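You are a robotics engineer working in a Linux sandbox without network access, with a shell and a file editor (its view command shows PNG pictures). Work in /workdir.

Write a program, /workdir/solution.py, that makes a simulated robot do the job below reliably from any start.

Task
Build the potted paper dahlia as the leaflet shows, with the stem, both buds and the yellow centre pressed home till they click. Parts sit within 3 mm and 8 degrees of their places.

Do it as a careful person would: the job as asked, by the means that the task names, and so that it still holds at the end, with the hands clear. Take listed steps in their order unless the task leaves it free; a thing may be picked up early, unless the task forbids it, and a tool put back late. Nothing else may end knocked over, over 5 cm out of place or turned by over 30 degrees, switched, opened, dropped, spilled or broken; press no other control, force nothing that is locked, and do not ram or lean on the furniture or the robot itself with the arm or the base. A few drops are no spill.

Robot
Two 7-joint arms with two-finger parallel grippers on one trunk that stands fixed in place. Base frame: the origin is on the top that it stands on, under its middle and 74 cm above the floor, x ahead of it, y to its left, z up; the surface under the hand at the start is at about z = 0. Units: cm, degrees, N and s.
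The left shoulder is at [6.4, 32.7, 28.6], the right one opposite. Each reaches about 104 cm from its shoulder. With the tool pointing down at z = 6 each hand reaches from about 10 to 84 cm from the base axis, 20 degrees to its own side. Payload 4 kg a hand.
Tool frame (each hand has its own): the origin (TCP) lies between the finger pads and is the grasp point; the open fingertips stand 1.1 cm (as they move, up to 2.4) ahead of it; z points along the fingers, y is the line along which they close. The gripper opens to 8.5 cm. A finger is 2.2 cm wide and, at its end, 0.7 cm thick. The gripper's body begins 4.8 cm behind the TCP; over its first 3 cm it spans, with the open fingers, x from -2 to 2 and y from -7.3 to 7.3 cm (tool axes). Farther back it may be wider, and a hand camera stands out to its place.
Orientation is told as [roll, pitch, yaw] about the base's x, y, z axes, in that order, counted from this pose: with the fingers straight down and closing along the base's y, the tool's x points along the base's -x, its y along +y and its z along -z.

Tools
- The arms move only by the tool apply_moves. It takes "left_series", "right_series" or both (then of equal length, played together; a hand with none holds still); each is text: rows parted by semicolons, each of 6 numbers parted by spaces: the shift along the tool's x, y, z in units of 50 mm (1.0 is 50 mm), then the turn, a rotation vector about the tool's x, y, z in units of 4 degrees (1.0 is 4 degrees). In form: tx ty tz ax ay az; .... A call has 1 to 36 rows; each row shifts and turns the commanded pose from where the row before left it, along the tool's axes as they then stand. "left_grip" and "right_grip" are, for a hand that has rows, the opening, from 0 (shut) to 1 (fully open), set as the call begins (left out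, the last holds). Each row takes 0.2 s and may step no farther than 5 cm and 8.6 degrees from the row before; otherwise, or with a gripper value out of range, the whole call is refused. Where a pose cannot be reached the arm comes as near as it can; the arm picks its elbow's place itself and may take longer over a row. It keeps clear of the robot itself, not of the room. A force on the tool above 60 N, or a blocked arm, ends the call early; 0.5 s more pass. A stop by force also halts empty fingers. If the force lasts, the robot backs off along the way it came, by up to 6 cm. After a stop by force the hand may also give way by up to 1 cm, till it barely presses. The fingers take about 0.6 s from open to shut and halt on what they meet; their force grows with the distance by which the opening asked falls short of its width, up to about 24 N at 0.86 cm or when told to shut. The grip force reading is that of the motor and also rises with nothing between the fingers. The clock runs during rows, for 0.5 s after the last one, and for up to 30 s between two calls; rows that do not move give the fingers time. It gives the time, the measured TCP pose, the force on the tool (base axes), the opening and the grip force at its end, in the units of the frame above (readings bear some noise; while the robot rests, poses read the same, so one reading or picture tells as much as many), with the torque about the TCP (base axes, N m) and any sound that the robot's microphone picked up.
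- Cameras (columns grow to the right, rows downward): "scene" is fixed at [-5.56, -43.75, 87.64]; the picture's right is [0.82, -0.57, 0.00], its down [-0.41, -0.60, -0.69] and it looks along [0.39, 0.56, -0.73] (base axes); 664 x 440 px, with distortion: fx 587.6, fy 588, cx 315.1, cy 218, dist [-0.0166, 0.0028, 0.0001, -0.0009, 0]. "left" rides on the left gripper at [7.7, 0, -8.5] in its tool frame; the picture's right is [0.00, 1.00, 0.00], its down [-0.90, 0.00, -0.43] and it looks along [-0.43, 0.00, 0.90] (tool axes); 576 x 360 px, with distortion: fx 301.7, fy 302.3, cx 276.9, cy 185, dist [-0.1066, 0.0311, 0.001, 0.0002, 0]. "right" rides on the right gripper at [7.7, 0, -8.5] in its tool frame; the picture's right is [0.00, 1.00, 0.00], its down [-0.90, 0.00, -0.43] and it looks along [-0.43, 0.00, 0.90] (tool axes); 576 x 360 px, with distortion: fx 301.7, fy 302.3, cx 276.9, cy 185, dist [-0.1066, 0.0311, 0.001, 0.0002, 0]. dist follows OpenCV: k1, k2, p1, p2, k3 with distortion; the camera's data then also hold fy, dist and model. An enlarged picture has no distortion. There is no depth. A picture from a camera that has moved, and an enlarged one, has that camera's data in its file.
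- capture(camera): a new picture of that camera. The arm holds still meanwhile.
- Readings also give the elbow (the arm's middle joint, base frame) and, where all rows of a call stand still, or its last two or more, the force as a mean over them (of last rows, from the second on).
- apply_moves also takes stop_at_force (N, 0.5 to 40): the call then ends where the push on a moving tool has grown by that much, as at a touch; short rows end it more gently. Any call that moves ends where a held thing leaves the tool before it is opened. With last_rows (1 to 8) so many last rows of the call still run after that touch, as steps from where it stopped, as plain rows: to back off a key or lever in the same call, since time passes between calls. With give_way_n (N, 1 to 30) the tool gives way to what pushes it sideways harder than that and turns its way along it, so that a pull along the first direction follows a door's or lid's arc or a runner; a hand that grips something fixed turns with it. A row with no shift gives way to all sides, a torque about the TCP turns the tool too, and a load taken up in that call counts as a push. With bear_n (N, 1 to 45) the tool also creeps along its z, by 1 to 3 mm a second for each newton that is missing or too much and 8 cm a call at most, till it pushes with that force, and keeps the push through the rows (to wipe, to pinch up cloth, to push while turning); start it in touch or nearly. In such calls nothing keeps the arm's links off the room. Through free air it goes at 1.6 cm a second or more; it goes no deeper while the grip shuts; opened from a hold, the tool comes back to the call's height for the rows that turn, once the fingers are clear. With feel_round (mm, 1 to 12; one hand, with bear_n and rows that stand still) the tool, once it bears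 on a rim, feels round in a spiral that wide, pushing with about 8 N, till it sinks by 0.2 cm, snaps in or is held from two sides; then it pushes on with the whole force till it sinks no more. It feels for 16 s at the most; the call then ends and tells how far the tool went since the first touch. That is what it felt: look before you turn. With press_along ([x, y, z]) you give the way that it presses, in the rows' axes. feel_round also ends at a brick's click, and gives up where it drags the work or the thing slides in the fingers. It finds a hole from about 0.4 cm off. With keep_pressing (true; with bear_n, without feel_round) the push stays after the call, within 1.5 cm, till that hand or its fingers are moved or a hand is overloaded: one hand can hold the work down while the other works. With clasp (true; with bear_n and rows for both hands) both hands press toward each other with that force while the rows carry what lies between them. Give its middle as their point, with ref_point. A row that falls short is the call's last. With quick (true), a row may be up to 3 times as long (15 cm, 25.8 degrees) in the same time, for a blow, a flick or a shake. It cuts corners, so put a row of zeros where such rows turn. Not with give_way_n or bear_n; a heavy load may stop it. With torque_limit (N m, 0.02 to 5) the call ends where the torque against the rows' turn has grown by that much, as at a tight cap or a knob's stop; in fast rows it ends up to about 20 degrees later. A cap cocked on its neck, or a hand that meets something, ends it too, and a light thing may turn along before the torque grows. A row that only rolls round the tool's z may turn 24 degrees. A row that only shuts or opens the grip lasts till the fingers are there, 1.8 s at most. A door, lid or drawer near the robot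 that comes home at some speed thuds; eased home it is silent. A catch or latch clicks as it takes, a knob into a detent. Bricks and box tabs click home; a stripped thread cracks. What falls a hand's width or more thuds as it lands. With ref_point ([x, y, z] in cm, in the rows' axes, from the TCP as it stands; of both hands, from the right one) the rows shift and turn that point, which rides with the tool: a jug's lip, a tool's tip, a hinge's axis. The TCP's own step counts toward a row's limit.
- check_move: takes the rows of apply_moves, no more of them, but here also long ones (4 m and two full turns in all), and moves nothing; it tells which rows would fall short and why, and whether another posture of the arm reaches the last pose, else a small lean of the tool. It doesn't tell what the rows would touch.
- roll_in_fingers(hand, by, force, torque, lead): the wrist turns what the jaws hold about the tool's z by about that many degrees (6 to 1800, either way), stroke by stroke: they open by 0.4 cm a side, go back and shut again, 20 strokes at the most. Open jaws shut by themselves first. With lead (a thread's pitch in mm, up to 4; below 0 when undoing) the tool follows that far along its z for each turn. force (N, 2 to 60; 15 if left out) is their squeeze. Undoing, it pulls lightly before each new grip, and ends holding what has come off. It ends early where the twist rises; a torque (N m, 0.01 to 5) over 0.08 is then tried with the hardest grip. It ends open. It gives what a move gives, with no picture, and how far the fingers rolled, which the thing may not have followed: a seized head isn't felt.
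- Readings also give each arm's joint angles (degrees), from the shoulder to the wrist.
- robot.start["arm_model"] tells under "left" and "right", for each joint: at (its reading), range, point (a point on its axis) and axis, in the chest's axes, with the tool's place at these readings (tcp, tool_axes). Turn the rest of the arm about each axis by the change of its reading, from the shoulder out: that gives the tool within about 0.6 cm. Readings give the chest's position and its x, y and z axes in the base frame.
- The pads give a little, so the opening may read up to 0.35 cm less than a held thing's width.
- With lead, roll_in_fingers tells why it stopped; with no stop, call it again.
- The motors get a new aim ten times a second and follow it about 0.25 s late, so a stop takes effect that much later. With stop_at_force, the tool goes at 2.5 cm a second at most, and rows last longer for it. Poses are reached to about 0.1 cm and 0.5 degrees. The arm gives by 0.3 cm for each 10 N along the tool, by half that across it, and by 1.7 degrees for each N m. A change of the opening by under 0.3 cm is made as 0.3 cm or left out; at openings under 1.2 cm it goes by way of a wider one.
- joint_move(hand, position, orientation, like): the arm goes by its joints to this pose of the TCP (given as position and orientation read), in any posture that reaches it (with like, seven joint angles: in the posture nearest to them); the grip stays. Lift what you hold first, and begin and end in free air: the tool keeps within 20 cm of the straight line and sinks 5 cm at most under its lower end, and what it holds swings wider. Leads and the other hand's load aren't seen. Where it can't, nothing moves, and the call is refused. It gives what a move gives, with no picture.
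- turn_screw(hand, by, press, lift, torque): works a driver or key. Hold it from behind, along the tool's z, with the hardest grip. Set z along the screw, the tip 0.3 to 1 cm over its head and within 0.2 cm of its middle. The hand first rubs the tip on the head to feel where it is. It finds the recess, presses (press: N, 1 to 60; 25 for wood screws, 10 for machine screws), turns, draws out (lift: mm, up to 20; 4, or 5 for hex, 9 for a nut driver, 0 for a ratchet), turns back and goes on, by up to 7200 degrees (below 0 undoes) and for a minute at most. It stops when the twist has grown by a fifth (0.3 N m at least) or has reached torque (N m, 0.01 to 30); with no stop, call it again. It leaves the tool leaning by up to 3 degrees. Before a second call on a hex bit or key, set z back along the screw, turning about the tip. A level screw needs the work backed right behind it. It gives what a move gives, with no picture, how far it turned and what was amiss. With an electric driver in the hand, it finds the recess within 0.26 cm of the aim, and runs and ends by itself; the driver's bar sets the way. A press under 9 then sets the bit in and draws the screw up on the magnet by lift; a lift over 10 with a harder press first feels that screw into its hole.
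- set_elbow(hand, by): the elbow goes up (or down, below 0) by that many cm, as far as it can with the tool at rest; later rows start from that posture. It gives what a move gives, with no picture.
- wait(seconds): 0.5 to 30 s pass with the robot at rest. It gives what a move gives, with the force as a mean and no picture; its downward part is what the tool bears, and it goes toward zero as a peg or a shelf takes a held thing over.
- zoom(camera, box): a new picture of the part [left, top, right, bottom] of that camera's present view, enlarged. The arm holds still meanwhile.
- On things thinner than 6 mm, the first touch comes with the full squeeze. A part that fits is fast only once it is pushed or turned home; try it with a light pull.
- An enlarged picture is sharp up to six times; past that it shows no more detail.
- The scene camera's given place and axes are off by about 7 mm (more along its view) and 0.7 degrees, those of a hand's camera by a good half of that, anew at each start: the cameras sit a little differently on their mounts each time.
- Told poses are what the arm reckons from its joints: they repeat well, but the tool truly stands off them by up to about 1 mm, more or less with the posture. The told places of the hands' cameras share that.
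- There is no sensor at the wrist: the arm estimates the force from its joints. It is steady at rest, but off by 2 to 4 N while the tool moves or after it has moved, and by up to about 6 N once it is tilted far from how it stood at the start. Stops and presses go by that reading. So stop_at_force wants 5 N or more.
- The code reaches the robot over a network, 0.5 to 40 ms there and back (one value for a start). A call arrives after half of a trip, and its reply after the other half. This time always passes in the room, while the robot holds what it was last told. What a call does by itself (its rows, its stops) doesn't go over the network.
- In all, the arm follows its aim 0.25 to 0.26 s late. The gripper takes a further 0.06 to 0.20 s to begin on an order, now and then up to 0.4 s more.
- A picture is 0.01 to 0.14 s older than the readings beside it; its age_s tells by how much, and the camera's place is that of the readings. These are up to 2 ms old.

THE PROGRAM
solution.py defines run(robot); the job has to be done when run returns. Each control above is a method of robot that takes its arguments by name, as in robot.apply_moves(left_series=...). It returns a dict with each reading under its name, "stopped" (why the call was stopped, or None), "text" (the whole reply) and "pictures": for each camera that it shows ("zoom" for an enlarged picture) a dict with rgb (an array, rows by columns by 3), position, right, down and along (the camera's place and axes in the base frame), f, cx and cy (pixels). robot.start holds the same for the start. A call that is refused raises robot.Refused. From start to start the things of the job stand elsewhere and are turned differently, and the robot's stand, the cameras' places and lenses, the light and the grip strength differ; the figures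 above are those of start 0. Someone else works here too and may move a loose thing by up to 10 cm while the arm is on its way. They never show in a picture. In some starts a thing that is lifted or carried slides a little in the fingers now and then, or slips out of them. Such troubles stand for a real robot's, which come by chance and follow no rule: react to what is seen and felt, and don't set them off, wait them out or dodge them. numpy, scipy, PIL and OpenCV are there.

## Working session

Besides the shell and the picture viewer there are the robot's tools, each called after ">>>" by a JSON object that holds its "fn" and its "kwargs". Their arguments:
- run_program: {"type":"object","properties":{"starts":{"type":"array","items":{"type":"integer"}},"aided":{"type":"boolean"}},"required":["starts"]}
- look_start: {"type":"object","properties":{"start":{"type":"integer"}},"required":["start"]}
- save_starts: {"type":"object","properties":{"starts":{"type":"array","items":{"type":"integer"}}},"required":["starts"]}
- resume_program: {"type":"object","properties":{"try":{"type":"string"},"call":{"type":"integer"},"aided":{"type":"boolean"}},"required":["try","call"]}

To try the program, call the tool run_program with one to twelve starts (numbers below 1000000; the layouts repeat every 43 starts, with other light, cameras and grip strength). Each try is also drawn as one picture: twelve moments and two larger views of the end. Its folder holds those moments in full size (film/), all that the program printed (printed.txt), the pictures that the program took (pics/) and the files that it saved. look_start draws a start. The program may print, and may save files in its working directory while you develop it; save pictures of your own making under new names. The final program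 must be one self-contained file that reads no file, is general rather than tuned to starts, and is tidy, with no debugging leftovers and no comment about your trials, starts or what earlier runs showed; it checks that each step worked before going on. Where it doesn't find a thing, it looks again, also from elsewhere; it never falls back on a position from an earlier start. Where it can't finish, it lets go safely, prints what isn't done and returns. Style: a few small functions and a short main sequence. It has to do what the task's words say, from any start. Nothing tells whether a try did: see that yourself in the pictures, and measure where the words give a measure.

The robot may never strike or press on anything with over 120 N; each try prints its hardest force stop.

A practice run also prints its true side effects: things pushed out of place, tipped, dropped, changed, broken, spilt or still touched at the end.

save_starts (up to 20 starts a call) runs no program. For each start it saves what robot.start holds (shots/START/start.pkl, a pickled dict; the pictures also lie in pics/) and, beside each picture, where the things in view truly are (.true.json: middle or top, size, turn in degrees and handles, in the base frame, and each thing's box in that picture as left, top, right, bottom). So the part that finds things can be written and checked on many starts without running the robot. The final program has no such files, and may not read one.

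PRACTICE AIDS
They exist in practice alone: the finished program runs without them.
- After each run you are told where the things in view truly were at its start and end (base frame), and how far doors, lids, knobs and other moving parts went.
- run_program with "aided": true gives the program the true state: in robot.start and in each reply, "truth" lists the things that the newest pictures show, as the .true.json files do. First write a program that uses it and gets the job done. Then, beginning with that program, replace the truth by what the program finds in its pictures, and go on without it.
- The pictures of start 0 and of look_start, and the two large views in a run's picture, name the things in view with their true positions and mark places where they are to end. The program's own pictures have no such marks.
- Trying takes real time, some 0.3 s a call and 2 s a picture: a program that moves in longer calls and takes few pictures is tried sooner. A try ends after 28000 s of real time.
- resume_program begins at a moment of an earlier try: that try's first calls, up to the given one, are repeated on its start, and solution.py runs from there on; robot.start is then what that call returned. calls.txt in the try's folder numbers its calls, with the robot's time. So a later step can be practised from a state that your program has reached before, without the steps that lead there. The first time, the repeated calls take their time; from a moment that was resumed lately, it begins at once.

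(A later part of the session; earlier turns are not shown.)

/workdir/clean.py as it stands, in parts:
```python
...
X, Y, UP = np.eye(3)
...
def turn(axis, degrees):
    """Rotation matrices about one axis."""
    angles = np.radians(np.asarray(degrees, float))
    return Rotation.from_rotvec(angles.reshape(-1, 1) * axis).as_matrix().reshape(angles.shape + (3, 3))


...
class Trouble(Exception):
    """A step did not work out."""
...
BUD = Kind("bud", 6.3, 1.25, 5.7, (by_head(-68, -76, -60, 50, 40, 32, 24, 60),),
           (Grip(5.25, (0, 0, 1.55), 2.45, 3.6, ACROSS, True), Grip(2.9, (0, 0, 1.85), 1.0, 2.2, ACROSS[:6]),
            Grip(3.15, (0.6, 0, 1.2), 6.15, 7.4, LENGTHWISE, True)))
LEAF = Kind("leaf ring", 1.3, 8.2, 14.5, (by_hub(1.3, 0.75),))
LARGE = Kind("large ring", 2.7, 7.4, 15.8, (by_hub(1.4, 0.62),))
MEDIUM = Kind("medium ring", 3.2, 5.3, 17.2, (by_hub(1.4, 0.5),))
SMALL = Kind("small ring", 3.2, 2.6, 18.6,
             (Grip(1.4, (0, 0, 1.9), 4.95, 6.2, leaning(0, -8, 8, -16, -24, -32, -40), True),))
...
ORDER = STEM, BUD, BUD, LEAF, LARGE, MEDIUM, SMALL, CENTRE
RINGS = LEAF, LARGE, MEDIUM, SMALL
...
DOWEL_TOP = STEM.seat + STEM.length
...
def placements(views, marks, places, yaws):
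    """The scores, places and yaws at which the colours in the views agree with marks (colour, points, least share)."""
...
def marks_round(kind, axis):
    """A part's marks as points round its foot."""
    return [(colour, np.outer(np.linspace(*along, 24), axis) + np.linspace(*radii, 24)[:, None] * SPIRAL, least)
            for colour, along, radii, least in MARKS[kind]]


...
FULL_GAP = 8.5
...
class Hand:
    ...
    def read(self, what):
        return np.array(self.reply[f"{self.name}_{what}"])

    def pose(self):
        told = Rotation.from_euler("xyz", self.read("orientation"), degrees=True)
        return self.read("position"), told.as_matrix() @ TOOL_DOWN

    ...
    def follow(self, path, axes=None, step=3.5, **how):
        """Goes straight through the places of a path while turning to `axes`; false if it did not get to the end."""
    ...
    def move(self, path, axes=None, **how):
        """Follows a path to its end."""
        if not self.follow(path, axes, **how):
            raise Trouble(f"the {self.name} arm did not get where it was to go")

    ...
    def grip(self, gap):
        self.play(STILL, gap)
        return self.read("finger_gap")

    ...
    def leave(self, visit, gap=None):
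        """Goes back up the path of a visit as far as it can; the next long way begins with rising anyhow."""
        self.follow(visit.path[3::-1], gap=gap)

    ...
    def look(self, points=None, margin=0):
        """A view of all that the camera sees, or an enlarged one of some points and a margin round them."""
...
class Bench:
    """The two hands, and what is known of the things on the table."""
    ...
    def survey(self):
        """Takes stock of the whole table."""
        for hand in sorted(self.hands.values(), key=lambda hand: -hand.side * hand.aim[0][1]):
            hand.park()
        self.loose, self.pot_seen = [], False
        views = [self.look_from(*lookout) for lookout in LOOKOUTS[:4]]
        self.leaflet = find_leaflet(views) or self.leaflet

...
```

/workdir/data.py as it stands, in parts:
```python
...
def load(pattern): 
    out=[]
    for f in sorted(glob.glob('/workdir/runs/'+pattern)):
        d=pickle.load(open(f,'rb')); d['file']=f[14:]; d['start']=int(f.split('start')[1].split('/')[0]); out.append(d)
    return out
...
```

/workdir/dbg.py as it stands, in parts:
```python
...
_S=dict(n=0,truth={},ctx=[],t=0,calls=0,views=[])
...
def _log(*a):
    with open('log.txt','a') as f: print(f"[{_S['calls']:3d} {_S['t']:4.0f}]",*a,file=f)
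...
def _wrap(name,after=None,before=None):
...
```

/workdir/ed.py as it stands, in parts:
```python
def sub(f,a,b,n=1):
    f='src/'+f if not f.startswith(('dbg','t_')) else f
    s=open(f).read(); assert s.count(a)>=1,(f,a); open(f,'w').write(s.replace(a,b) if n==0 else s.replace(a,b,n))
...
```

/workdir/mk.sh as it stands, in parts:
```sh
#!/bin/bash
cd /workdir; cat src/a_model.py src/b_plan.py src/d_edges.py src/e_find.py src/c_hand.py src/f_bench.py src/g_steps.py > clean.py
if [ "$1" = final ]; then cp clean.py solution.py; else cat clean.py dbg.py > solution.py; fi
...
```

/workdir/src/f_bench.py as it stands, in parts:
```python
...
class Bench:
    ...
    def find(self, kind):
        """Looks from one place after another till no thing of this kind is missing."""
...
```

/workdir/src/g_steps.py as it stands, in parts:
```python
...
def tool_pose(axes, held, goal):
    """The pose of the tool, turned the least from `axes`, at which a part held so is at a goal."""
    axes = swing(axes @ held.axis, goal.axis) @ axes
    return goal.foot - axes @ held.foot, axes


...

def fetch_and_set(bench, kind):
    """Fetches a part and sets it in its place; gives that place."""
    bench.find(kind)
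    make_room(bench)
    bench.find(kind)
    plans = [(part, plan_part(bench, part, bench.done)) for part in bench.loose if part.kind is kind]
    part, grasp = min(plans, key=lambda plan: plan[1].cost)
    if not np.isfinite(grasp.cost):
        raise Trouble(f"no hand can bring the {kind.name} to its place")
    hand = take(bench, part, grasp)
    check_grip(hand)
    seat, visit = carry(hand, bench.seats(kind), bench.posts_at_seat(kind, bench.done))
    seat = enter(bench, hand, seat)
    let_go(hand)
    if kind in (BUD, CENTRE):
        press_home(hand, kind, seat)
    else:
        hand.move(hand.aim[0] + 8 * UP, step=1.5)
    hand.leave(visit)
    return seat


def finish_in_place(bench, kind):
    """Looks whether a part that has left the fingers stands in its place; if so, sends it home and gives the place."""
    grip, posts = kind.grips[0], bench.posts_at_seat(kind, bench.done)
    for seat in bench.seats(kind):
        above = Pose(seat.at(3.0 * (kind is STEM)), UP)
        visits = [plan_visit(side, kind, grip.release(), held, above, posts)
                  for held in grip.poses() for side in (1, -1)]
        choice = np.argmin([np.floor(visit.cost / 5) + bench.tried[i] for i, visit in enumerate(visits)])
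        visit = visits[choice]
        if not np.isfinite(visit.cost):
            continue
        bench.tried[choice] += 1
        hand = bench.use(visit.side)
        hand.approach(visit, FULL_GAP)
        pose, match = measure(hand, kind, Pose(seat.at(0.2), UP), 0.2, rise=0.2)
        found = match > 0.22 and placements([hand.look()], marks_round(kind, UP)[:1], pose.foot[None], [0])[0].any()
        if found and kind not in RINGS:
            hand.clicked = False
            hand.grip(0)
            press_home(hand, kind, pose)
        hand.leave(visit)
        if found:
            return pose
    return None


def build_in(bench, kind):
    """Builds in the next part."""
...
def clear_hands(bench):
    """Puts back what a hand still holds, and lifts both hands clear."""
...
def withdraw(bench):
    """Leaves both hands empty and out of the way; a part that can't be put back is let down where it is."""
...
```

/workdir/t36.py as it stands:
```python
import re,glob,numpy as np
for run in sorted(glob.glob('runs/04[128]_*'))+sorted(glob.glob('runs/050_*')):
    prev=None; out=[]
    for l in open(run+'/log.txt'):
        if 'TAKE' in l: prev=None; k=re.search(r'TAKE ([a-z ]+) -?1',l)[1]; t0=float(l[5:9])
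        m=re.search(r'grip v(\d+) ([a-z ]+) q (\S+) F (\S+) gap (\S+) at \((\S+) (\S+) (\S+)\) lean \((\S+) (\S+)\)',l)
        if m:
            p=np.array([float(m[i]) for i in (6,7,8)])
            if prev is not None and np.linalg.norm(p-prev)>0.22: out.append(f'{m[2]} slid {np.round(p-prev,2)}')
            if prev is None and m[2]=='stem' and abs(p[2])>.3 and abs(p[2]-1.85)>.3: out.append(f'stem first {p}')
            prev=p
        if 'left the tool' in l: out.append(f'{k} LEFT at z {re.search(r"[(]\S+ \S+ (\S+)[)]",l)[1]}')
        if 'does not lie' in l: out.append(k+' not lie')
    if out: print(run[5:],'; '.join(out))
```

```bash
cd /workdir && sed -i "s#for run in sorted(glob.glob('runs/04\[128\]_\*'))+sorted(glob.glob('runs/050_\*')):#import sys\nfor run in sorted(sum((glob.glob(f'runs/0{n}_*') for n in sys.argv[1:]),[])):#" t36.py && python3 t36.py 41 42 48 50 52 63 65 | cut -c1-200; echo; for k in "leaf ring" "large ring" "medium ring"; do echo $k; grep -h "grip v.* $k" runs/0{41,42,48,52,63,65}_*/log.txt | sed -E 's/.*gap (\S+) at \((\S+) (\S+) (\S+)\) lean \((\S+) .*/\1 \2 \4 \5/' | awk '{l=($4<-8)?"neg":($4>8)?"pos":"0"; n[l]++; z[l]+=$3; x[l]+=$2; g[l]+=$1; a[l]+=$4} END{for(k in n) print k,n[k],"gap",g[k]/n[k],"x",x[k]/n[k],"z",z[k]/n[k],"lean",a[k]/n[k]}'; done
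```

```text
041_start1032 bud slid [-0.18  0.01  0.2 ]
041_start1036 medium ring LEFT at z 29.64
041_start1040 centre slid [-0.17  0.    0.16]
041_start1048 small ring LEFT at z 3.37
041_start1060 bud slid [-0.23 -0.02  0.06]
041_start1068 centre LEFT at z 6.59; stem first [ 0.01 -0.01  0.36]
041_start1072 small ring LEFT at z 3.27
041_start1073 bud slid [ 0.21 -0.01  0.1 ]; centre slid [-0.22  0.    0.16]
042_start2065 bud slid [-0.21 -0.02  0.07]; medium ring LEFT at z 30.48
042_start2077 stem first [ 0.2  -0.01  1.46]
042_start2085 bud slid [-0.18 -0.02  0.18]; small ring slid [-0.21  0.03 -0.3 ]; small ring slid [-0.21  0.02 -0.07]
042_start2097 small ring LEFT at z 39.00; small ring not lie
042_start2101 centre slid [-0.13  0.04 -0.24]
042_start2103 small ring LEFT at z 3.38
048_start3028 centre slid [-0.28  0.01  0.17]
048_start3036 medium ring LEFT at z 29.55
048_start3040 bud slid [-0.23  0.    0.18]
050_start1 bud slid [-0.2   0.01  0.11]; leaf ring LEFT at z 3.95; medium ring slid [-0.16  0.01  0.18]; small ring slid [ 0.32 -0.01 -0.34]
050_start26 bud slid [-0.25  0.03  0.02]; leaf ring LEFT at z 6.34; leaf ring LEFT at z 4.02; leaf ring LEFT at z 39.01; medium ring LEFT at z 30.14; medium ring LEFT at z 5.16; medium ring LEFT at z 
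050_start4 large ring LEFT at z 8.28
052_start2097 bud LEFT at z 37.03; bud slid [-0.39  0.   -0.5 ]; large ring slid [-0.55  0.   -0.11]
052_start3036 leaf ring LEFT at z 6.30
063_start4300 small ring slid [-0.14  0.    0.19]
063_start4301 medium ring LEFT at z 21.79
063_start4302 leaf ring slid [ 0.14  0.01 -0.2 ]
063_start4305 centre slid [ 0.15 -0.04 -0.21]
063_start4306 bud slid [-0.15  0.02  0.18]
063_start4309 stem LEFT at z 44.87
065_start4313 medium ring LEFT at z 25.19
065_start4315 stem first [0.04 0.01 2.9 ]; stem LEFT at z 45.19
065_start4319 stem slid [0.04 0.01 0.24]
065_start4320 small ring slid [ 0.18  0.   -0.25]
065_start4352 medium ring LEFT at z 38.98; small ring slid [ 0.14 -0.03 -0.17]

leaf ring
neg 89 gap 1.73112 x -0.528202 z 1.48371 lean -19.1404
0 44 gap 1.74727 x 0.0479545 z 1.52682 lean 0.106818
large ring
neg 36 gap 1.72444 x -0.5375 z 1.47306 lean -17.4194
0 94 gap 1.73457 x 0.00351064 z 1.69532 lean -0.767021
medium ring
neg 18 gap 1.74889 x -0.461667 z 1.55778 lean -26.95
pos 8 gap 1.675 x 0.69125 z 1.98125 lean 16.3125
0 102 gap 1.73578 x -0.0482353 z 1.96078 lean -0.840196
```

```bash
cd /workdir && cat > t53.py <<'E'
import re,glob,numpy as np,sys
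for run in sorted(sum((glob.glob(f'runs/0{n}_*') for n in sys.argv[2:]),[])):
    on=False
    for l in open(run+'/log.txt'):
        if 'TAKE' in l:
            on=sys.argv[1] in l; m=re.search(r'lean (\S+)',l); lean=float(m[1]); out=f'{run[5:]} lean {lean:.0f}'; first=True
        if not on or abs(lean)<5 or abs(lean)>60: continue
        if "stop_at_force" in l and first: out+=' touchz '+re.search(r'[(]\S+ \S+ (\S+)[)]',l)[1]
        if 'shut gap' in l and first: out+=' '+l[10:].strip()
        m=re.search(r'grip v(\d+) ([a-z ]+) q (\S+) F (\S+) gap (\S+) at \((\S+) (\S+) (\S+)\) lean \((\S+) (\S+)\)',l)
        if m and first:
            a=np.radians(float(m[9])); ax=np.array([-np.sin(a),-np.cos(a)]); d=np.array([float(m[6]),float(m[8])])-(0.85*np.sign(lean),2.37)
            print(out,'| gap',m[5],'lean',m[9],'depth %.2f'%(d@ax), l[l.find('err'):].strip() if 'err' in l else ''); first=False
E
python3 t53.py "medium ring" 3{0,1,2,3,4,5,6,7,8,9} 41 42 48 50 52 63 65 | cut -c1-190
```

```text
030_start0 lean 16 touchz 3.50 | gap 1.8 lean 15.4 depth 0.50 err (0.06 -0.03 0.05)
031_start134 lean 24 touchz 3.53 | gap 1.75 lean 24.2 depth 0.51 err (0.02 -0.08 0.00)
031_start75 lean 16 touchz 3.50 | gap 1.66 lean 15.5 depth 0.57 err (-0.08 0.01 -0.05)
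031_start83 lean 24 touchz 3.49 | gap 1.8 lean 24.2 depth 0.50 err (-0.13 0.11 0.14)
031_start85 lean 16 touchz 3.44 | gap 1.65 lean 14.9 depth 0.52 err (-0.18 -0.06 0.15)
038_start64 lean -16 | gap 1.79 lean -19.2 depth 0.82 err (0.14 -0.03 -0.28)
041_start1064 lean 16 touchz 3.49 | gap 1.67 lean 15.7 depth 0.57 
041_start1072 lean 16 touchz 3.50 | gap 1.73 lean 15.9 depth 0.48 
042_start2069 lean -32 touchz 3.52 | gap 1.76 lean -34.5 depth 1.06 
042_start2085 lean -16 touchz 3.46 | gap 1.8 lean -18.5 depth 0.73 
042_start2097 lean -16 | gap 1.8 lean -17.9 depth 0.79 
048_start3016 lean -16 touchz 3.47 | gap 1.67 lean -21.9 depth 0.94 
048_start3033 lean -40 touchz 3.43 | gap 1.68 lean -38.0 depth 1.07 
048_start3048 lean 16 touchz 3.47 | gap 1.65 lean 18.4 depth 0.14 
050_start0 lean -16 touchz 3.46 | gap 1.77 lean -17.1 depth 0.68 err (0.23 -0.06 -0.18)
050_start0 lean -16 | gap 1.8 lean -14.7 depth 0.65 err (-0.04 0.03 -0.17)
050_start1 lean -32 | gap 1.68 lean -35.6 depth 1.10 err (0.44 0.09 -0.39)
050_start18 lean -24 | gap 1.68 lean -30.1 depth 1.00 err (0.37 -0.12 -0.32)
050_start22 lean -16 | gap 1.67 lean -22.2 depth 0.83 err (0.28 -0.02 -0.24)
050_start26 lean -16 touchz 3.48 | gap 1.68 lean -16.9 depth 0.70 err (0.11 -0.06 -0.15)
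050_start34 lean -16 | gap 1.68 lean -21.6 depth 0.94 err (0.26 0.17 -0.29)
050_start6 lean -40 touchz 3.36 | gap 1.8 lean -39.4 depth 1.07 err (0.46 -0.09 -0.40)
052_start3048 lean 16 shut gap 1.65 force 36.2 at (34.33 16.46 3.33) F (-1 1 5) | gap 1.65 lean 15.5 depth 0.51 
063_start4305 lean -32 touchz 3.51 shut gap 1.76 force 30.1 at (4.11 -46.86 3.43) F (1 -1 6) | gap 1.76 lean -33.9 depth 1.01 
065_start4312 lean -16 shut gap 1.72 force 25.1 at (46.31 29.87 3.31) F (-0 0 4) | gap 1.68 lean -18.6 depth 0.89 
065_start4321 lean -16 shut gap 1.8 force 34.4 at (25.95 37.44 3.42) F (-1 -3 3) | gap 1.8 lean -17.3 depth 0.66 
065_start4352 lean -40 touchz 21.70 shut gap 1.81 force 22.7 at (13.14 17.70 21.59) F (-2 -2 5) | gap 1.81 lean -41.2 depth 0.99 
```

```bash
cd /workdir && cat > e64.py <<'E'
from ed import *
sub('g_steps.py','''def fetch_and_set(bench, kind):
''','''def colour_share(hand, kind, pose):
    """How much of the part's main colour shows where it would if the part stood upright at a pose."""
    return placements([hand.look()], marks_round(kind, UP)[:1], pose.foot[None], [0])[0].max(initial=0)


def fetch_and_set(bench, kind):
''')
sub('g_steps.py','''        hand.move(hand.aim[0] + 8 * UP, step=1.5)
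    hand.leave(visit)
''','''        hand.move(hand.aim[0] + 8 * UP, step=1.5)
    if kind in RINGS:
        hand.grip(FULL_GAP)
        if colour_share(hand, kind, seat) < 0.4:
            raise Trouble(f"the {kind.name} did not stay on the dowel")
    hand.leave(visit)
''')
sub('g_steps.py','''match > 0.22 and placements([hand.look()], marks_round(kind, UP)[:1], pose.foot[None], [0])[0].any()
''','''match > 0.22 and colour_share(hand, kind, pose) > 0.6
''')
E
python3 e64.py; cat >> dbg.py <<'E'
_wrap('colour_share',lambda r,h,k,p:_log(f"share v{_S['n']}",k.name,f'{r:.2f}'))
E
./mk.sh; cat > x15.py <<'E'
_drop={}; _rng=None
_enter=enter
def drop_it(hand,seat):
    kind=hand.load.kind
    d=turn(UP,_rng.uniform(0,360))@X
    position,axes=tool_pose(hand.aim[1],hand.load.held,seat); position=position+(DOWEL_TOP-kind.seat)*UP
    off,h=_rng.uniform(0.4,3.5),_rng.uniform(1,4)
    hand.move(position+max(h,6)*UP,axes)
    hand.follow(position+h*UP+off*d,axes,3.5)
    hand.load=None
    hand.grip(hand.read('finger_gap')+.6); hand.follow(hand.aim[0]+3*UP)
    _log('EXP dropped',kind.name,f'off {off:.1f} h {h:.1f}')
def enter(bench,hand,seat):
    kind=hand.load.kind
    if _drop.get(kind):
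        _drop[kind]-=1; drop_it(hand,seat)
        raise Trouble('dropped on purpose')
    return _enter(bench,hand,seat)
def persist(bench, kind):
    for attempt in range(4):
        bench.suspects |= {kind} & set(RINGS if attempt > 1 else ())
        try:
            if attempt or not bench.done:
                clear_hands(bench)
                bench.survey()
            build_in(bench, kind)
            return True
        except Trouble as trouble:
            print(trouble)
    return False
def _run(robot):
    global _rng
    _rng=np.random.default_rng(int(abs(robot.start['right_position'][0]*100+robot.start['left_position'][0]*1000))+SEED)
    _drop.update({LEAF:_rng.random()<.3,LARGE:_rng.random()<.4,MEDIUM:1,SMALL:_rng.random()<.6}); _drop.update({k:int(v) for k,v in _drop.items()})
    bench=Bench(robot)
    for kind in ORDER[:7]:
        if kind is BUD: bench.done+=1; bench.sockets=set(); continue
        ok=persist(bench,kind); _log('EXP RESULT',kind.name,ok)
        if not ok: break
    withdraw(bench)
SEED=0
E
cat clean.py dbg.py x15.py > solution.py
```

```text
1262 clean.py
```

>>> {"fn": "run_program", "kwargs": {"starts": [13,7,16,19,8,18], "aided": true}}

```text
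start 13: the program crashed; ended at 132 s after 73 calls; force stops 0; side effects: none; picture: runs/066_start13/film.png
truly, at the start (base frame, cm): plaster-filled pot middle [33.9, 5.0, 3.8], turned -84.0 degrees; leaf ring middle [37.4, 32.9, 0.7], turned 68.0 degrees; large petal ring middle [22.9, -14.2, 1.3], turned -82.0 degrees; medium petal ring middle [49.6, 3.2, 1.6], turned 87.0 degrees; small petal ring middle [11.8, 13.3, 1.6], turned 41.0 degrees; dahlia stem middle [44.9, -21.1, 8.6], turned -65.0 degrees; dahlia bud middle [48.3, 16.8, 0.8], turned 51.0 degrees; dahlia bud middle [36.6, -34.2, 0.8], turned 169.0 degrees; dahlia centre middle [23.3, 12.7, 1.0], turned 53.0 degrees; drilled block middle [44.9, -21.1, 1.4], turned -65.0 degrees; leaflet middle [66.6, 5.1, 13.3], turned -89.0 degrees
truly, at the end (base frame, cm): plaster-filled pot middle [33.9, 5.0, 3.8], turned -84.0 degrees; leaf ring middle [37.4, 32.9, 0.7], turned 68.0 degrees; large petal ring middle [22.9, -14.2, 1.3], turned -82.0 degrees; medium petal ring middle [49.6, 3.2, 1.6], turned 87.0 degrees; small petal ring middle [11.8, 13.3, 1.6], turned 41.0 degrees; dahlia stem middle [33.9, 5.0, 13.3], turned -66.0 degrees; dahlia bud middle [48.3, 16.8, 0.8], turned 51.0 degrees; dahlia bud middle [36.6, -34.2, 0.8], turned 169.0 degrees; dahlia centre middle [23.3, 12.7, 1.0], turned 53.0 degrees
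Traceback (most recent call last):
  File "solution.py", line 1347, in run
    try: _run(_Spy(robot))
         ~~~~^^^^^^^^^^^^^
  File "solution.py", line 1396, in _run
    ok=persist(bench,kind); _log('EXP RESULT',kind.name,ok)
  File "solution.py", line 1384, in persist
    build_in(bench, kind)
    ~~~~~~~~^^^^^^^^^^^^^
  File "solution.py", line 1319, in g
    r=f(*a,**k)
  File "solution.py", line 1208, in build_in
    seat = bench.tried and bench.lacks(kind) and finish_in_place(bench, kind) or fetch_and_set(bench, kind)
                                                                                 ~~~~~~~~~~~~~^^^^^^^^^^^^^
  File "solution.py", line 1155, in fetch_and_set
    make_room(bench)
    ~~~~~~~~~^^^^^^^
  File "solution.py", line 1319, in g
    r=f(*a,**k)
  File "solution.py", line 1065, in make_room
    if plan_part(bench, part, max(ORDER.index(kind), bench.done)).cost > 25:
       ~~~~~~~~~^^^^^^^^^^^^^^^^^^^^^^^^^^^^^^^^^^^^^^^^^^^^^^^^^
  File "solution.py", line 1033, in plan_part
    return plan_transfer(kind, grasps, bench.seats(kind), bench.posts_at_seat(kind, done, part))
  File "solution.py", line 286, in plan_transfer
    best = min(best, grasp._replace(cost=grasp.cost + min(visits, key=by_cost).cost), key=by_cost)
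                                                      ~~~^^^^^^^^^^^^^^^^^^^^^
ValueError: min() iterable argument is empty

start 7: the program crashed; ended at 131 s after 76 calls; force stops 0; side effects: none; picture: runs/066_start7/film.png
truly, at the start (base frame, cm): plaster-filled pot middle [35.0, -1.4, 3.8], turned -63.0 degrees; leaf ring middle [24.6, 44.9, 0.7], turned -5.0 degrees; large petal ring middle [13.7, -15.1, 1.3], turned -2.0 degrees; medium petal ring middle [15.4, 16.4, 1.6], turned -166.0 degrees; small petal ring middle [37.2, 19.5, 1.6], turned 65.0 degrees; dahlia stem middle [38.8, -22.3, 8.6], turned -84.0 degrees; dahlia bud middle [48.2, -30.1, 0.8], turned 30.0 degrees; dahlia bud middle [45.6, -7.3, 0.8], turned -95.0 degrees; dahlia centre middle [21.7, 5.6, 1.0], turned 53.0 degrees; leaflet middle [66.3, 1.9, 13.3], turned -89.0 degrees; drilled block middle [38.8, -22.3, 1.4], turned -84.0 degrees
truly, at the end (base frame, cm): plaster-filled pot middle [35.0, -1.4, 3.8], turned -63.0 degrees; leaf ring middle [24.6, 44.9, 0.7], turned -5.0 degrees; large petal ring middle [13.7, -15.1, 1.3], turned -2.0 degrees; medium petal ring middle [15.4, 16.4, 1.6], turned -166.0 degrees; small petal ring middle [37.2, 19.5, 1.6], turned 65.0 degrees; dahlia stem middle [35.0, -1.4, 13.3], turned -67.0 degrees; dahlia bud middle [48.2, -30.1, 0.8], turned 30.0 degrees; dahlia bud middle [45.6, -7.3, 0.8], turned -95.0 degrees; dahlia centre middle [21.7, 5.6, 1.0], turned 53.0 degrees
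Traceback (most recent call last):
  File "solution.py", line 1347, in run
    try: _run(_Spy(robot))
         ~~~~^^^^^^^^^^^^^
  File "solution.py", line 1396, in _run
    ok=persist(bench,kind); _log('EXP RESULT',kind.name,ok)
  File "solution.py", line 1384, in persist
    build_in(bench, kind)
    ~~~~~~~~^^^^^^^^^^^^^
  File "solution.py", line 1319, in g
    r=f(*a,**k)
  File "solution.py", line 1208, in build_in
    seat = bench.tried and bench.lacks(kind) and finish_in_place(bench, kind) or fetch_and_set(bench, kind)
                                                                                 ~~~~~~~~~~~~~^^^^^^^^^^^^^
  File "solution.py", line 1155, in fetch_and_set
    make_room(bench)
    ~~~~~~~~~^^^^^^^
  File "solution.py", line 1319, in g
    r=f(*a,**k)
  File "solution.py", line 1065, in make_room
    if plan_part(bench, part, max(ORDER.index(kind), bench.done)).cost > 25:
       ~~~~~~~~~^^^^^^^^^^^^^^^^^^^^^^^^^^^^^^^^^^^^^^^^^^^^^^^^^
  File "solution.py", line 1033, in plan_part
    return plan_transfer(kind, grasps, bench.seats(kind), bench.posts_at_seat(kind, done, part))
  File "solution.py", line 286, in plan_transfer
    best = min(best, grasp._replace(cost=grasp.cost + min(visits, key=by_cost).cost), key=by_cost)
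                                                      ~~~^^^^^^^^^^^^^^^^^^^^^
ValueError: min() iterable argument is empty

start 16: the program crashed; ended at 130 s after 79 calls; force stops 0; side effects: none; picture: runs/066_start16/film.png
truly, at the start (base frame, cm): plaster-filled pot middle [34.3, -1.4, 3.8], turned 100.0 degrees; leaf ring middle [26.5, 34.8, 0.7], turned -99.0 degrees; large petal ring middle [14.6, -15.9, 1.3], turned 2.0 degrees; medium petal ring middle [42.1, 16.2, 1.6], turned 174.0 degrees; small petal ring middle [49.5, -9.4, 1.6], turned -172.0 degrees; dahlia stem middle [35.1, -24.3, 8.6], turned -92.0 degrees; dahlia bud middle [30.6, 12.1, 0.8], turned -119.0 degrees; dahlia bud middle [50.5, -20.6, 0.8], turned -45.0 degrees; dahlia centre middle [22.3, 6.1, 1.0], turned 21.0 degrees; drilled block middle [35.1, -24.3, 1.4], turned -92.0 degrees; dye tub middle [72.0, -36.5, 2.7], turned -115.0 degrees; dye tub middle [74.0, -31.0, 2.7], turned -80.0 degrees; leaflet middle [65.8, 7.6, 13.3], turned -92.0 degrees; plaster tub middle [73.0, -48.0, 4.0], turned -90.0 degrees; dye tub middle [67.0, -58.0, 2.7], turned -70.0 degrees
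truly, at the end (base frame, cm): plaster-filled pot middle [34.3, -1.4, 3.8], turned 100.0 degrees; leaf ring middle [26.5, 34.8, 0.7], turned -99.0 degrees; large petal ring middle [14.6, -15.9, 1.3], turned 2.0 degrees; medium petal ring middle [42.1, 16.2, 1.6], turned 174.0 degrees; small petal ring middle [49.5, -9.4, 1.6], turned -172.0 degrees; dahlia stem middle [34.3, -1.4, 13.3], turned 132.0 degrees; dahlia bud middle [30.6, 12.1, 0.8], turned -119.0 degrees; dahlia bud middle [50.5, -20.6, 0.8], turned -45.0 degrees; dahlia centre middle [22.3, 6.1, 1.0], turned 21.0 degrees
Traceback (most recent call last):
  File "solution.py", line 1347, in run
    try: _run(_Spy(robot))
         ~~~~^^^^^^^^^^^^^
  File "solution.py", line 1396, in _run
    ok=persist(bench,kind); _log('EXP RESULT',kind.name,ok)
  File "solution.py", line 1384, in persist
    build_in(bench, kind)
    ~~~~~~~~^^^^^^^^^^^^^
  File "solution.py", line 1319, in g
    r=f(*a,**k)
  File "solution.py", line 1208, in build_in
    seat = bench.tried and bench.lacks(kind) and finish_in_place(bench, kind) or fetch_and_set(bench, kind)
                                                                                 ~~~~~~~~~~~~~^^^^^^^^^^^^^
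  File "solution.py", line 1155, in fetch_and_set
    make_room(bench)
    ~~~~~~~~~^^^^^^^
  File "solution.py", line 1319, in g
    r=f(*a,**k)
  File "solution.py", line 1065, in make_room
    if plan_part(bench, part, max(ORDER.index(kind), bench.done)).cost > 25:
       ~~~~~~~~~^^^^^^^^^^^^^^^^^^^^^^^^^^^^^^^^^^^^^^^^^^^^^^^^^
  File "solution.py", line 1033, in plan_part
    return plan_transfer(kind, grasps, bench.seats(kind), bench.posts_at_seat(kind, done, part))
  File "solution.py", line 286, in plan_transfer
    best = min(best, grasp._replace(cost=grasp.cost + min(visits, key=by_cost).cost), key=by_cost)
                                                      ~~~^^^^^^^^^^^^^^^^^^^^^
ValueError: min() iterable argument is empty

start 19: the program crashed; ended at 133 s after 78 calls; force stops 0; side effects: none; picture: runs/066_start19/film.png
truly, at the start (base frame, cm): plaster-filled pot middle [32.6, 9.3, 3.8], turned 79.0 degrees; leaf ring middle [23.8, 32.4, 0.7], turned 47.0 degrees; large petal ring middle [26.5, -18.8, 1.3], turned -89.0 degrees; medium petal ring middle [47.4, 23.3, 1.6], turned -5.0 degrees; small petal ring middle [20.7, 7.3, 1.6], turned 53.0 degrees; dahlia stem middle [41.8, -25.3, 8.6], turned -104.0 degrees; dahlia bud middle [18.3, -1.6, 0.8], turned 14.0 degrees; dahlia bud middle [41.6, -7.1, 0.8], turned -17.0 degrees; dahlia centre middle [48.3, -4.6, 1.0], turned 146.0 degrees; drilled block middle [41.8, -25.3, 1.4], turned -104.0 degrees; leaflet middle [65.9, -5.5, 13.3], turned -92.0 degrees; dye tub middle [74.0, -31.0, 2.7], turned -80.0 degrees; dye tub middle [72.0, -36.5, 2.7], turned -115.0 degrees; plaster tub middle [73.0, -48.0, 4.0], turned -90.0 degrees
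truly, at the end (base frame, cm): plaster-filled pot middle [32.6, 9.3, 3.8], turned 79.0 degrees; leaf ring middle [23.8, 32.4, 0.7], turned 47.0 degrees; large petal ring middle [26.5, -18.8, 1.3], turned -89.0 degrees; medium petal ring middle [47.4, 23.3, 1.6], turned -5.0 degrees; small petal ring middle [20.7, 7.3, 1.6], turned 53.0 degrees; dahlia stem middle [32.6, 9.3, 13.3], turned -104.0 degrees; dahlia bud middle [18.3, -1.6, 0.8], turned 14.0 degrees; dahlia bud middle [41.6, -7.1, 0.8], turned -17.0 degrees; dahlia centre middle [48.3, -4.6, 1.0], turned 146.0 degrees
Traceback (most recent call last):
  File "solution.py", line 1347, in run
    try: _run(_Spy(robot))
         ~~~~^^^^^^^^^^^^^
  File "solution.py", line 1396, in _run
    ok=persist(bench,kind); _log('EXP RESULT',kind.name,ok)
  File "solution.py", line 1384, in persist
    build_in(bench, kind)
    ~~~~~~~~^^^^^^^^^^^^^
  File "solution.py", line 1319, in g
    r=f(*a,**k)
  File "solution.py", line 1208, in build_in
    seat = bench.tried and bench.lacks(kind) and finish_in_place(bench, kind) or fetch_and_set(bench, kind)
                                                                                 ~~~~~~~~~~~~~^^^^^^^^^^^^^
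  File "solution.py", line 1155, in fetch_and_set
    make_room(bench)
    ~~~~~~~~~^^^^^^^
  File "solution.py", line 1319, in g
    r=f(*a,**k)
  File "solution.py", line 1065, in make_room
    if plan_part(bench, part, max(ORDER.index(kind), bench.done)).cost > 25:
       ~~~~~~~~~^^^^^^^^^^^^^^^^^^^^^^^^^^^^^^^^^^^^^^^^^^^^^^^^^
  File "solution.py", line 1033, in plan_part
    return plan_transfer(kind, grasps, bench.seats(kind), bench.posts_at_seat(kind, done, part))
  File "solution.py", line 286, in plan_transfer
    best = min(best, grasp._replace(cost=grasp.cost + min(visits, key=by_cost).cost), key=by_cost)
                                                      ~~~^^^^^^^^^^^^^^^^^^^^^
ValueError: min() iterable argument is empty

start 8: the program crashed; ended at 115 s after 56 calls; force stops 0; side effects: none; picture: runs/066_start8/film.png
truly, at the start (base frame, cm): plaster-filled pot middle [38.3, 8.5, 3.8], turned 149.0 degrees; leaf ring middle [43.6, 31.1, 0.7], turned -123.0 degrees; large petal ring middle [21.8, -12.7, 1.3], turned 20.0 degrees; medium petal ring middle [23.9, 28.7, 1.6], turned 89.0 degrees; small petal ring middle [22.8, 11.2, 1.6], turned -47.0 degrees; dahlia stem middle [52.4, -1.2, 8.6], turned -84.0 degrees; dahlia bud middle [52.3, 13.1, 0.8], turned -61.0 degrees; dahlia bud middle [46.8, -11.3, 0.8], turned 135.0 degrees; dahlia centre middle [15.5, 2.6, 1.0], turned -56.0 degrees; drilled block middle [52.4, -1.2, 1.4], turned -84.0 degrees; leaflet middle [68.5, 5.6, 13.3], turned -88.0 degrees; dye tub middle [72.0, -26.5, 2.7], turned -115.0 degrees; dye tub middle [74.0, -21.0, 2.7], turned -80.0 degrees
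truly, at the end (base frame, cm): plaster-filled pot middle [38.3, 8.5, 3.8], turned 150.0 degrees; leaf ring middle [43.6, 31.1, 0.7], turned -123.0 degrees; large petal ring middle [21.8, -12.7, 1.3], turned 20.0 degrees; medium petal ring middle [23.9, 28.7, 1.6], turned 89.0 degrees; small petal ring middle [22.8, 11.2, 1.6], turned -47.0 degrees; dahlia stem middle [38.3, 8.5, 13.3], turned -157.0 degrees; dahlia bud middle [52.3, 13.1, 0.8], turned -61.0 degrees; dahlia bud middle [46.8, -11.3, 0.8], turned 135.0 degrees; dahlia centre middle [15.5, 2.6, 1.0], turned -56.0 degrees
Traceback (most recent call last):
  File "solution.py", line 1347, in run
    try: _run(_Spy(robot))
         ~~~~^^^^^^^^^^^^^
  File "solution.py", line 1396, in _run
    ok=persist(bench,kind); _log('EXP RESULT',kind.name,ok)
  File "solution.py", line 1384, in persist
    build_in(bench, kind)
    ~~~~~~~~^^^^^^^^^^^^^
  File "solution.py", line 1319, in g
    r=f(*a,**k)
  File "solution.py", line 1208, in build_in
    seat = bench.tried and bench.lacks(kind) and finish_in_place(bench, kind) or fetch_and_set(bench, kind)
                                                                                 ~~~~~~~~~~~~~^^^^^^^^^^^^^
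  File "solution.py", line 1155, in fetch_and_set
    make_room(bench)
    ~~~~~~~~~^^^^^^^
  File "solution.py", line 1319, in g
    r=f(*a,**k)
  File "solution.py", line 1065, in make_room
    if plan_part(bench, part, max(ORDER.index(kind), bench.done)).cost > 25:
       ~~~~~~~~~^^^^^^^^^^^^^^^^^^^^^^^^^^^^^^^^^^^^^^^^^^^^^^^^^
  File "solution.py", line 1033, in plan_part
    return plan_transfer(kind, grasps, bench.seats(kind), bench.posts_at_seat(kind, done, part))
  File "solution.py", line 286, in plan_transfer
    best = min(best, grasp._replace(cost=grasp.cost + min(visits, key=by_cost).cost), key=by_cost)
                                                      ~~~^^^^^^^^^^^^^^^^^^^^^
ValueError: min() iterable argument is empty

start 18: the program crashed; ended at 132 s after 82 calls; force stops 0; side effects: none; picture: runs/066_start18/film.png
truly, at the start (base frame, cm): plaster-filled pot middle [32.7, 8.1, 3.8], turned 80.0 degrees; leaf ring middle [43.0, 40.2, 0.7], turned 1.0 degrees; large petal ring middle [19.7, -13.6, 1.3], turned -68.0 degrees; medium petal ring middle [23.0, 29.4, 1.6], turned -8.0 degrees; small petal ring middle [18.8, 17.6, 1.6], turned -15.0 degrees; dahlia stem middle [43.7, -14.5, 8.6], turned -82.0 degrees; dahlia bud middle [48.9, 16.8, 0.8], turned 28.0 degrees; dahlia bud middle [47.7, 10.6, 0.8], turned 147.0 degrees; dahlia centre middle [32.0, 28.3, 1.0], turned 76.0 degrees; drilled block middle [43.7, -14.5, 1.4], turned -82.0 degrees; leaflet middle [69.0, 11.8, 13.3], turned -91.0 degrees; ribbon reel middle [63.5, 61.5, 1.1], turned -90.0 degrees
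truly, at the end (base frame, cm): plaster-filled pot middle [32.7, 8.1, 3.8], turned 80.0 degrees; leaf ring middle [43.0, 40.2, 0.7], turned 1.0 degrees; large petal ring middle [19.7, -13.6, 1.3], turned -68.0 degrees; medium petal ring middle [23.0, 29.4, 1.6], turned -8.0 degrees; small petal ring middle [18.8, 17.6, 1.6], turned -15.0 degrees; dahlia stem middle [32.7, 8.1, 13.3], turned -38.0 degrees; dahlia bud middle [48.9, 16.8, 0.8], turned 28.0 degrees; dahlia bud middle [47.7, 10.6, 0.8], turned 147.0 degrees; dahlia centre middle [32.0, 28.3, 1.0], turned 76.0 degrees
Traceback (most recent call last):
  File "solution.py", line 1347, in run
    try: _run(_Spy(robot))
         ~~~~^^^^^^^^^^^^^
  File "solution.py", line 1396, in _run
    ok=persist(bench,kind); _log('EXP RESULT',kind.name,ok)
  File "solution.py", line 1384, in persist
    build_in(bench, kind)
    ~~~~~~~~^^^^^^^^^^^^^
  File "solution.py", line 1319, in g
    r=f(*a,**k)
  File "solution.py", line 1208, in build_in
    seat = bench.tried and bench.lacks(kind) and finish_in_place(bench, kind) or fetch_and_set(bench, kind)
                                                                                 ~~~~~~~~~~~~~^^^^^^^^^^^^^
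  File "solution.py", line 1155, in fetch_and_set
    make_room(bench)
    ~~~~~~~~~^^^^^^^
  File "solution.py", line 1319, in g
    r=f(*a,**k)
  File "solution.py", line 1065, in make_room
    if plan_part(bench, part, max(ORDER.index(kind), bench.done)).cost > 25:
       ~~~~~~~~~^^^^^^^^^^^^^^^^^^^^^^^^^^^^^^^^^^^^^^^^^^^^^^^^^
  File "solution.py", line 1033, in plan_part
    return plan_transfer(kind, grasps, bench.seats(kind), bench.posts_at_seat(kind, done, part))
  File "solution.py", line 286, in plan_transfer
    best = min(best, grasp._replace(cost=grasp.cost + min(visits, key=by_cost).cost), key=by_cost)
                                                      ~~~^^^^^^^^^^^^^^^^^^^^^
ValueError: min() iterable argument is empty
```

```bash
cd /workdir && sed -i 's/bench.sockets=set(); continue/bench.sockets=set(); bench.loose=[p for p in bench.loose if p.kind is not BUD]; continue/' x15.py && cat clean.py dbg.py x15.py > solution.py
```

```text
(no output)
```

>>> {"fn": "run_program", "kwargs": {"starts": [13,7,16,19,8], "aided": true}}

```text
start 13: the program ran to its end; ended at 488 s after 243 calls; force stops 0; side effects: none; picture: runs/067_start13/film.png
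truly, at the start (base frame, cm): plaster-filled pot middle [33.9, 5.0, 3.8], turned -84.0 degrees; leaf ring middle [37.4, 32.9, 0.7], turned 68.0 degrees; large petal ring middle [22.9, -14.2, 1.3], turned -82.0 degrees; medium petal ring middle [49.6, 3.2, 1.6], turned 87.0 degrees; small petal ring middle [11.8, 13.3, 1.6], turned 41.0 degrees; dahlia stem middle [44.9, -21.1, 8.6], turned -65.0 degrees; dahlia bud middle [48.3, 16.8, 0.8], turned 51.0 degrees; dahlia bud middle [36.6, -34.2, 0.8], turned 169.0 degrees; dahlia centre middle [23.3, 12.7, 1.0], turned 53.0 degrees; drilled block middle [44.9, -21.1, 1.4], turned -65.0 degrees; leaflet middle [66.6, 5.1, 13.3], turned -89.0 degrees
truly, at the end (base frame, cm): plaster-filled pot middle [33.9, 5.0, 3.8], turned -84.0 degrees; leaf ring middle [34.1, 5.4, 15.2], turned 67.0 degrees; large petal ring middle [33.8, 5.1, 17.2], turned 145.0 degrees; medium petal ring middle [33.8, 5.0, 18.8], turned -155.0 degrees; small petal ring middle [34.0, 5.0, 20.2], turned 57.0 degrees; dahlia stem middle [33.9, 5.0, 13.3], turned -66.0 degrees; dahlia bud middle [48.3, 16.8, 0.8], turned 51.0 degrees; dahlia bud middle [36.6, -34.2, 0.8], turned 169.0 degrees; dahlia centre middle [23.3, 12.7, 1.0], turned 53.0 degrees
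dropped on purpose

start 7: the program ran to its end; ended at 660 s after 295 calls; force stops 0; side effects: none; picture: runs/067_start7/film.png
truly, at the start (base frame, cm): plaster-filled pot middle [35.0, -1.4, 3.8], turned -63.0 degrees; leaf ring middle [24.6, 44.9, 0.7], turned -5.0 degrees; large petal ring middle [13.7, -15.1, 1.3], turned -2.0 degrees; medium petal ring middle [15.4, 16.4, 1.6], turned -166.0 degrees; small petal ring middle [37.2, 19.5, 1.6], turned 65.0 degrees; dahlia stem middle [38.8, -22.3, 8.6], turned -84.0 degrees; dahlia bud middle [48.2, -30.1, 0.8], turned 30.0 degrees; dahlia bud middle [45.6, -7.3, 0.8], turned -95.0 degrees; dahlia centre middle [21.7, 5.6, 1.0], turned 53.0 degrees; leaflet middle [66.3, 1.9, 13.3], turned -89.0 degrees; drilled block middle [38.8, -22.3, 1.4], turned -84.0 degrees
truly, at the end (base frame, cm): plaster-filled pot middle [35.0, -1.4, 3.8], turned -63.0 degrees; leaf ring middle [34.6, -1.4, 15.2], turned 176.0 degrees; large petal ring middle [35.0, -1.3, 17.2], turned 115.0 degrees; medium petal ring middle [35.1, -1.4, 18.8], turned -28.0 degrees; small petal ring middle [35.0, -1.4, 20.2], turned -161.0 degrees; dahlia stem middle [35.0, -1.4, 13.3], turned -67.0 degrees; dahlia bud middle [48.2, -30.1, 0.8], turned 30.0 degrees; dahlia bud middle [45.6, -7.3, 0.8], turned -95.0 degrees; dahlia centre middle [21.7, 5.6, 1.0], turned 53.0 degrees
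the leaf ring slipped out of the fingers
dropped on purpose
the small ring is no longer where it was

start 16: the program ran to its end; ended at 1471 s after 643 calls; force stops 0; side effects: none; picture: runs/067_start16/film.png
truly, at the start (base frame, cm): plaster-filled pot middle [34.3, -1.4, 3.8], turned 100.0 degrees; leaf ring middle [26.5, 34.8, 0.7], turned -99.0 degrees; large petal ring middle [14.6, -15.9, 1.3], turned 2.0 degrees; medium petal ring middle [42.1, 16.2, 1.6], turned 174.0 degrees; small petal ring middle [49.5, -9.4, 1.6], turned -172.0 degrees; dahlia stem middle [35.1, -24.3, 8.6], turned -92.0 degrees; dahlia bud middle [30.6, 12.1, 0.8], turned -119.0 degrees; dahlia bud middle [50.5, -20.6, 0.8], turned -45.0 degrees; dahlia centre middle [22.3, 6.1, 1.0], turned 21.0 degrees; drilled block middle [35.1, -24.3, 1.4], turned -92.0 degrees; dye tub middle [72.0, -36.5, 2.7], turned -115.0 degrees; dye tub middle [74.0, -31.0, 2.7], turned -80.0 degrees; leaflet middle [65.8, 7.6, 13.3], turned -92.0 degrees; plaster tub middle [73.0, -48.0, 4.0], turned -90.0 degrees; dye tub middle [67.0, -58.0, 2.7], turned -70.0 degrees
truly, at the end (base frame, cm): plaster-filled pot middle [34.3, -1.4, 3.8], turned 100.0 degrees; leaf ring middle [34.3, -1.0, 15.2], turned 80.0 degrees; large petal ring middle [34.1, -1.4, 17.2], turned -173.0 degrees; medium petal ring middle [32.9, -6.4, 19.2], turned 100.0 degrees; small petal ring middle [35.8, 0.1, 18.7], turned 101.0 degrees; dahlia stem middle [34.3, -1.4, 13.3], turned 59.0 degrees; dahlia bud middle [30.6, 12.1, 0.8], turned -119.0 degrees; dahlia bud middle [50.5, -20.6, 0.8], turned -45.0 degrees; dahlia centre middle [22.2, 6.3, 1.0], turned 90.0 degrees
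dropped on purpose
the large ring is no longer where it was
dropped on purpose
dropped on purpose
the medium ring is nowhere to be seen
the medium ring is nowhere to be seen
the pot is no longer where it was
the pot is no longer where it was
the pot is no longer where it was
the small ring did not stay on the dowel

start 19: the program ran to its end; ended at 861 s after 398 calls; force stops 0; side effects: none; picture: runs/067_start19/film.png
truly, at the start (base frame, cm): plaster-filled pot middle [32.6, 9.3, 3.8], turned 79.0 degrees; leaf ring middle [23.8, 32.4, 0.7], turned 47.0 degrees; large petal ring middle [26.5, -18.8, 1.3], turned -89.0 degrees; medium petal ring middle [47.4, 23.3, 1.6], turned -5.0 degrees; small petal ring middle [20.7, 7.3, 1.6], turned 53.0 degrees; dahlia stem middle [41.8, -25.3, 8.6], turned -104.0 degrees; dahlia bud middle [18.3, -1.6, 0.8], turned 14.0 degrees; dahlia bud middle [41.6, -7.1, 0.8], turned -17.0 degrees; dahlia centre middle [48.3, -4.6, 1.0], turned 146.0 degrees; drilled block middle [41.8, -25.3, 1.4], turned -104.0 degrees; leaflet middle [65.9, -5.5, 13.3], turned -92.0 degrees; dye tub middle [74.0, -31.0, 2.7], turned -80.0 degrees; dye tub middle [72.0, -36.5, 2.7], turned -115.0 degrees; plaster tub middle [73.0, -48.0, 4.0], turned -90.0 degrees
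truly, at the end (base frame, cm): plaster-filled pot middle [32.6, 9.3, 3.8], turned 79.0 degrees; leaf ring middle [32.8, 9.0, 15.2], turned -67.0 degrees; large petal ring middle [32.6, 9.4, 17.2], turned 87.0 degrees; medium petal ring middle [32.7, 9.3, 18.8], turned -21.0 degrees; small petal ring middle [32.6, 9.3, 20.2], turned 44.0 degrees; dahlia stem middle [32.6, 9.3, 13.3], turned -104.0 degrees; dahlia bud middle [18.3, -1.6, 0.8], turned 14.0 degrees; dahlia bud middle [41.6, -7.1, 0.8], turned -17.0 degrees; dahlia centre middle [48.3, -4.6, 1.0], turned 146.0 degrees
dropped on purpose
dropped on purpose
dropped on purpose
dropped on purpose

start 8: the program ran to its end; ended at 837 s after 371 calls; force stops 0; side effects: none; picture: runs/067_start8/film.png
truly, at the start (base frame, cm): plaster-filled pot middle [38.3, 8.5, 3.8], turned 149.0 degrees; leaf ring middle [43.6, 31.1, 0.7], turned -123.0 degrees; large petal ring middle [21.8, -12.7, 1.3], turned 20.0 degrees; medium petal ring middle [23.9, 28.7, 1.6], turned 89.0 degrees; small petal ring middle [22.8, 11.2, 1.6], turned -47.0 degrees; dahlia stem middle [52.4, -1.2, 8.6], turned -84.0 degrees; dahlia bud middle [52.3, 13.1, 0.8], turned -61.0 degrees; dahlia bud middle [46.8, -11.3, 0.8], turned 135.0 degrees; dahlia centre middle [15.5, 2.6, 1.0], turned -56.0 degrees; drilled block middle [52.4, -1.2, 1.4], turned -84.0 degrees; leaflet middle [68.5, 5.6, 13.3], turned -88.0 degrees; dye tub middle [72.0, -26.5, 2.7], turned -115.0 degrees; dye tub middle [74.0, -21.0, 2.7], turned -80.0 degrees
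truly, at the end (base frame, cm): plaster-filled pot middle [38.3, 8.5, 3.8], turned 150.0 degrees; leaf ring middle [38.1, 8.2, 15.2], turned -114.0 degrees; large petal ring middle [38.2, 8.5, 17.2], turned -140.0 degrees; medium petal ring middle [38.2, 8.5, 18.8], turned -155.0 degrees; small petal ring middle [11.2, 7.3, 1.7], turned 21.0 degrees; dahlia stem middle [38.3, 8.5, 13.3], turned -157.0 degrees; dahlia bud middle [52.3, 13.1, 0.8], turned -61.0 degrees; dahlia bud middle [46.8, -11.3, 0.8], turned 135.0 degrees; dahlia centre middle [15.5, 2.6, 1.0], turned -56.0 degrees
the leaf ring is no longer where it was
dropped on purpose
dropped on purpose
the small ring is nowhere to be seen
no hand can bring the small ring to its place
no hand can bring the small ring to its place
no hand can bring the small ring to its place
```

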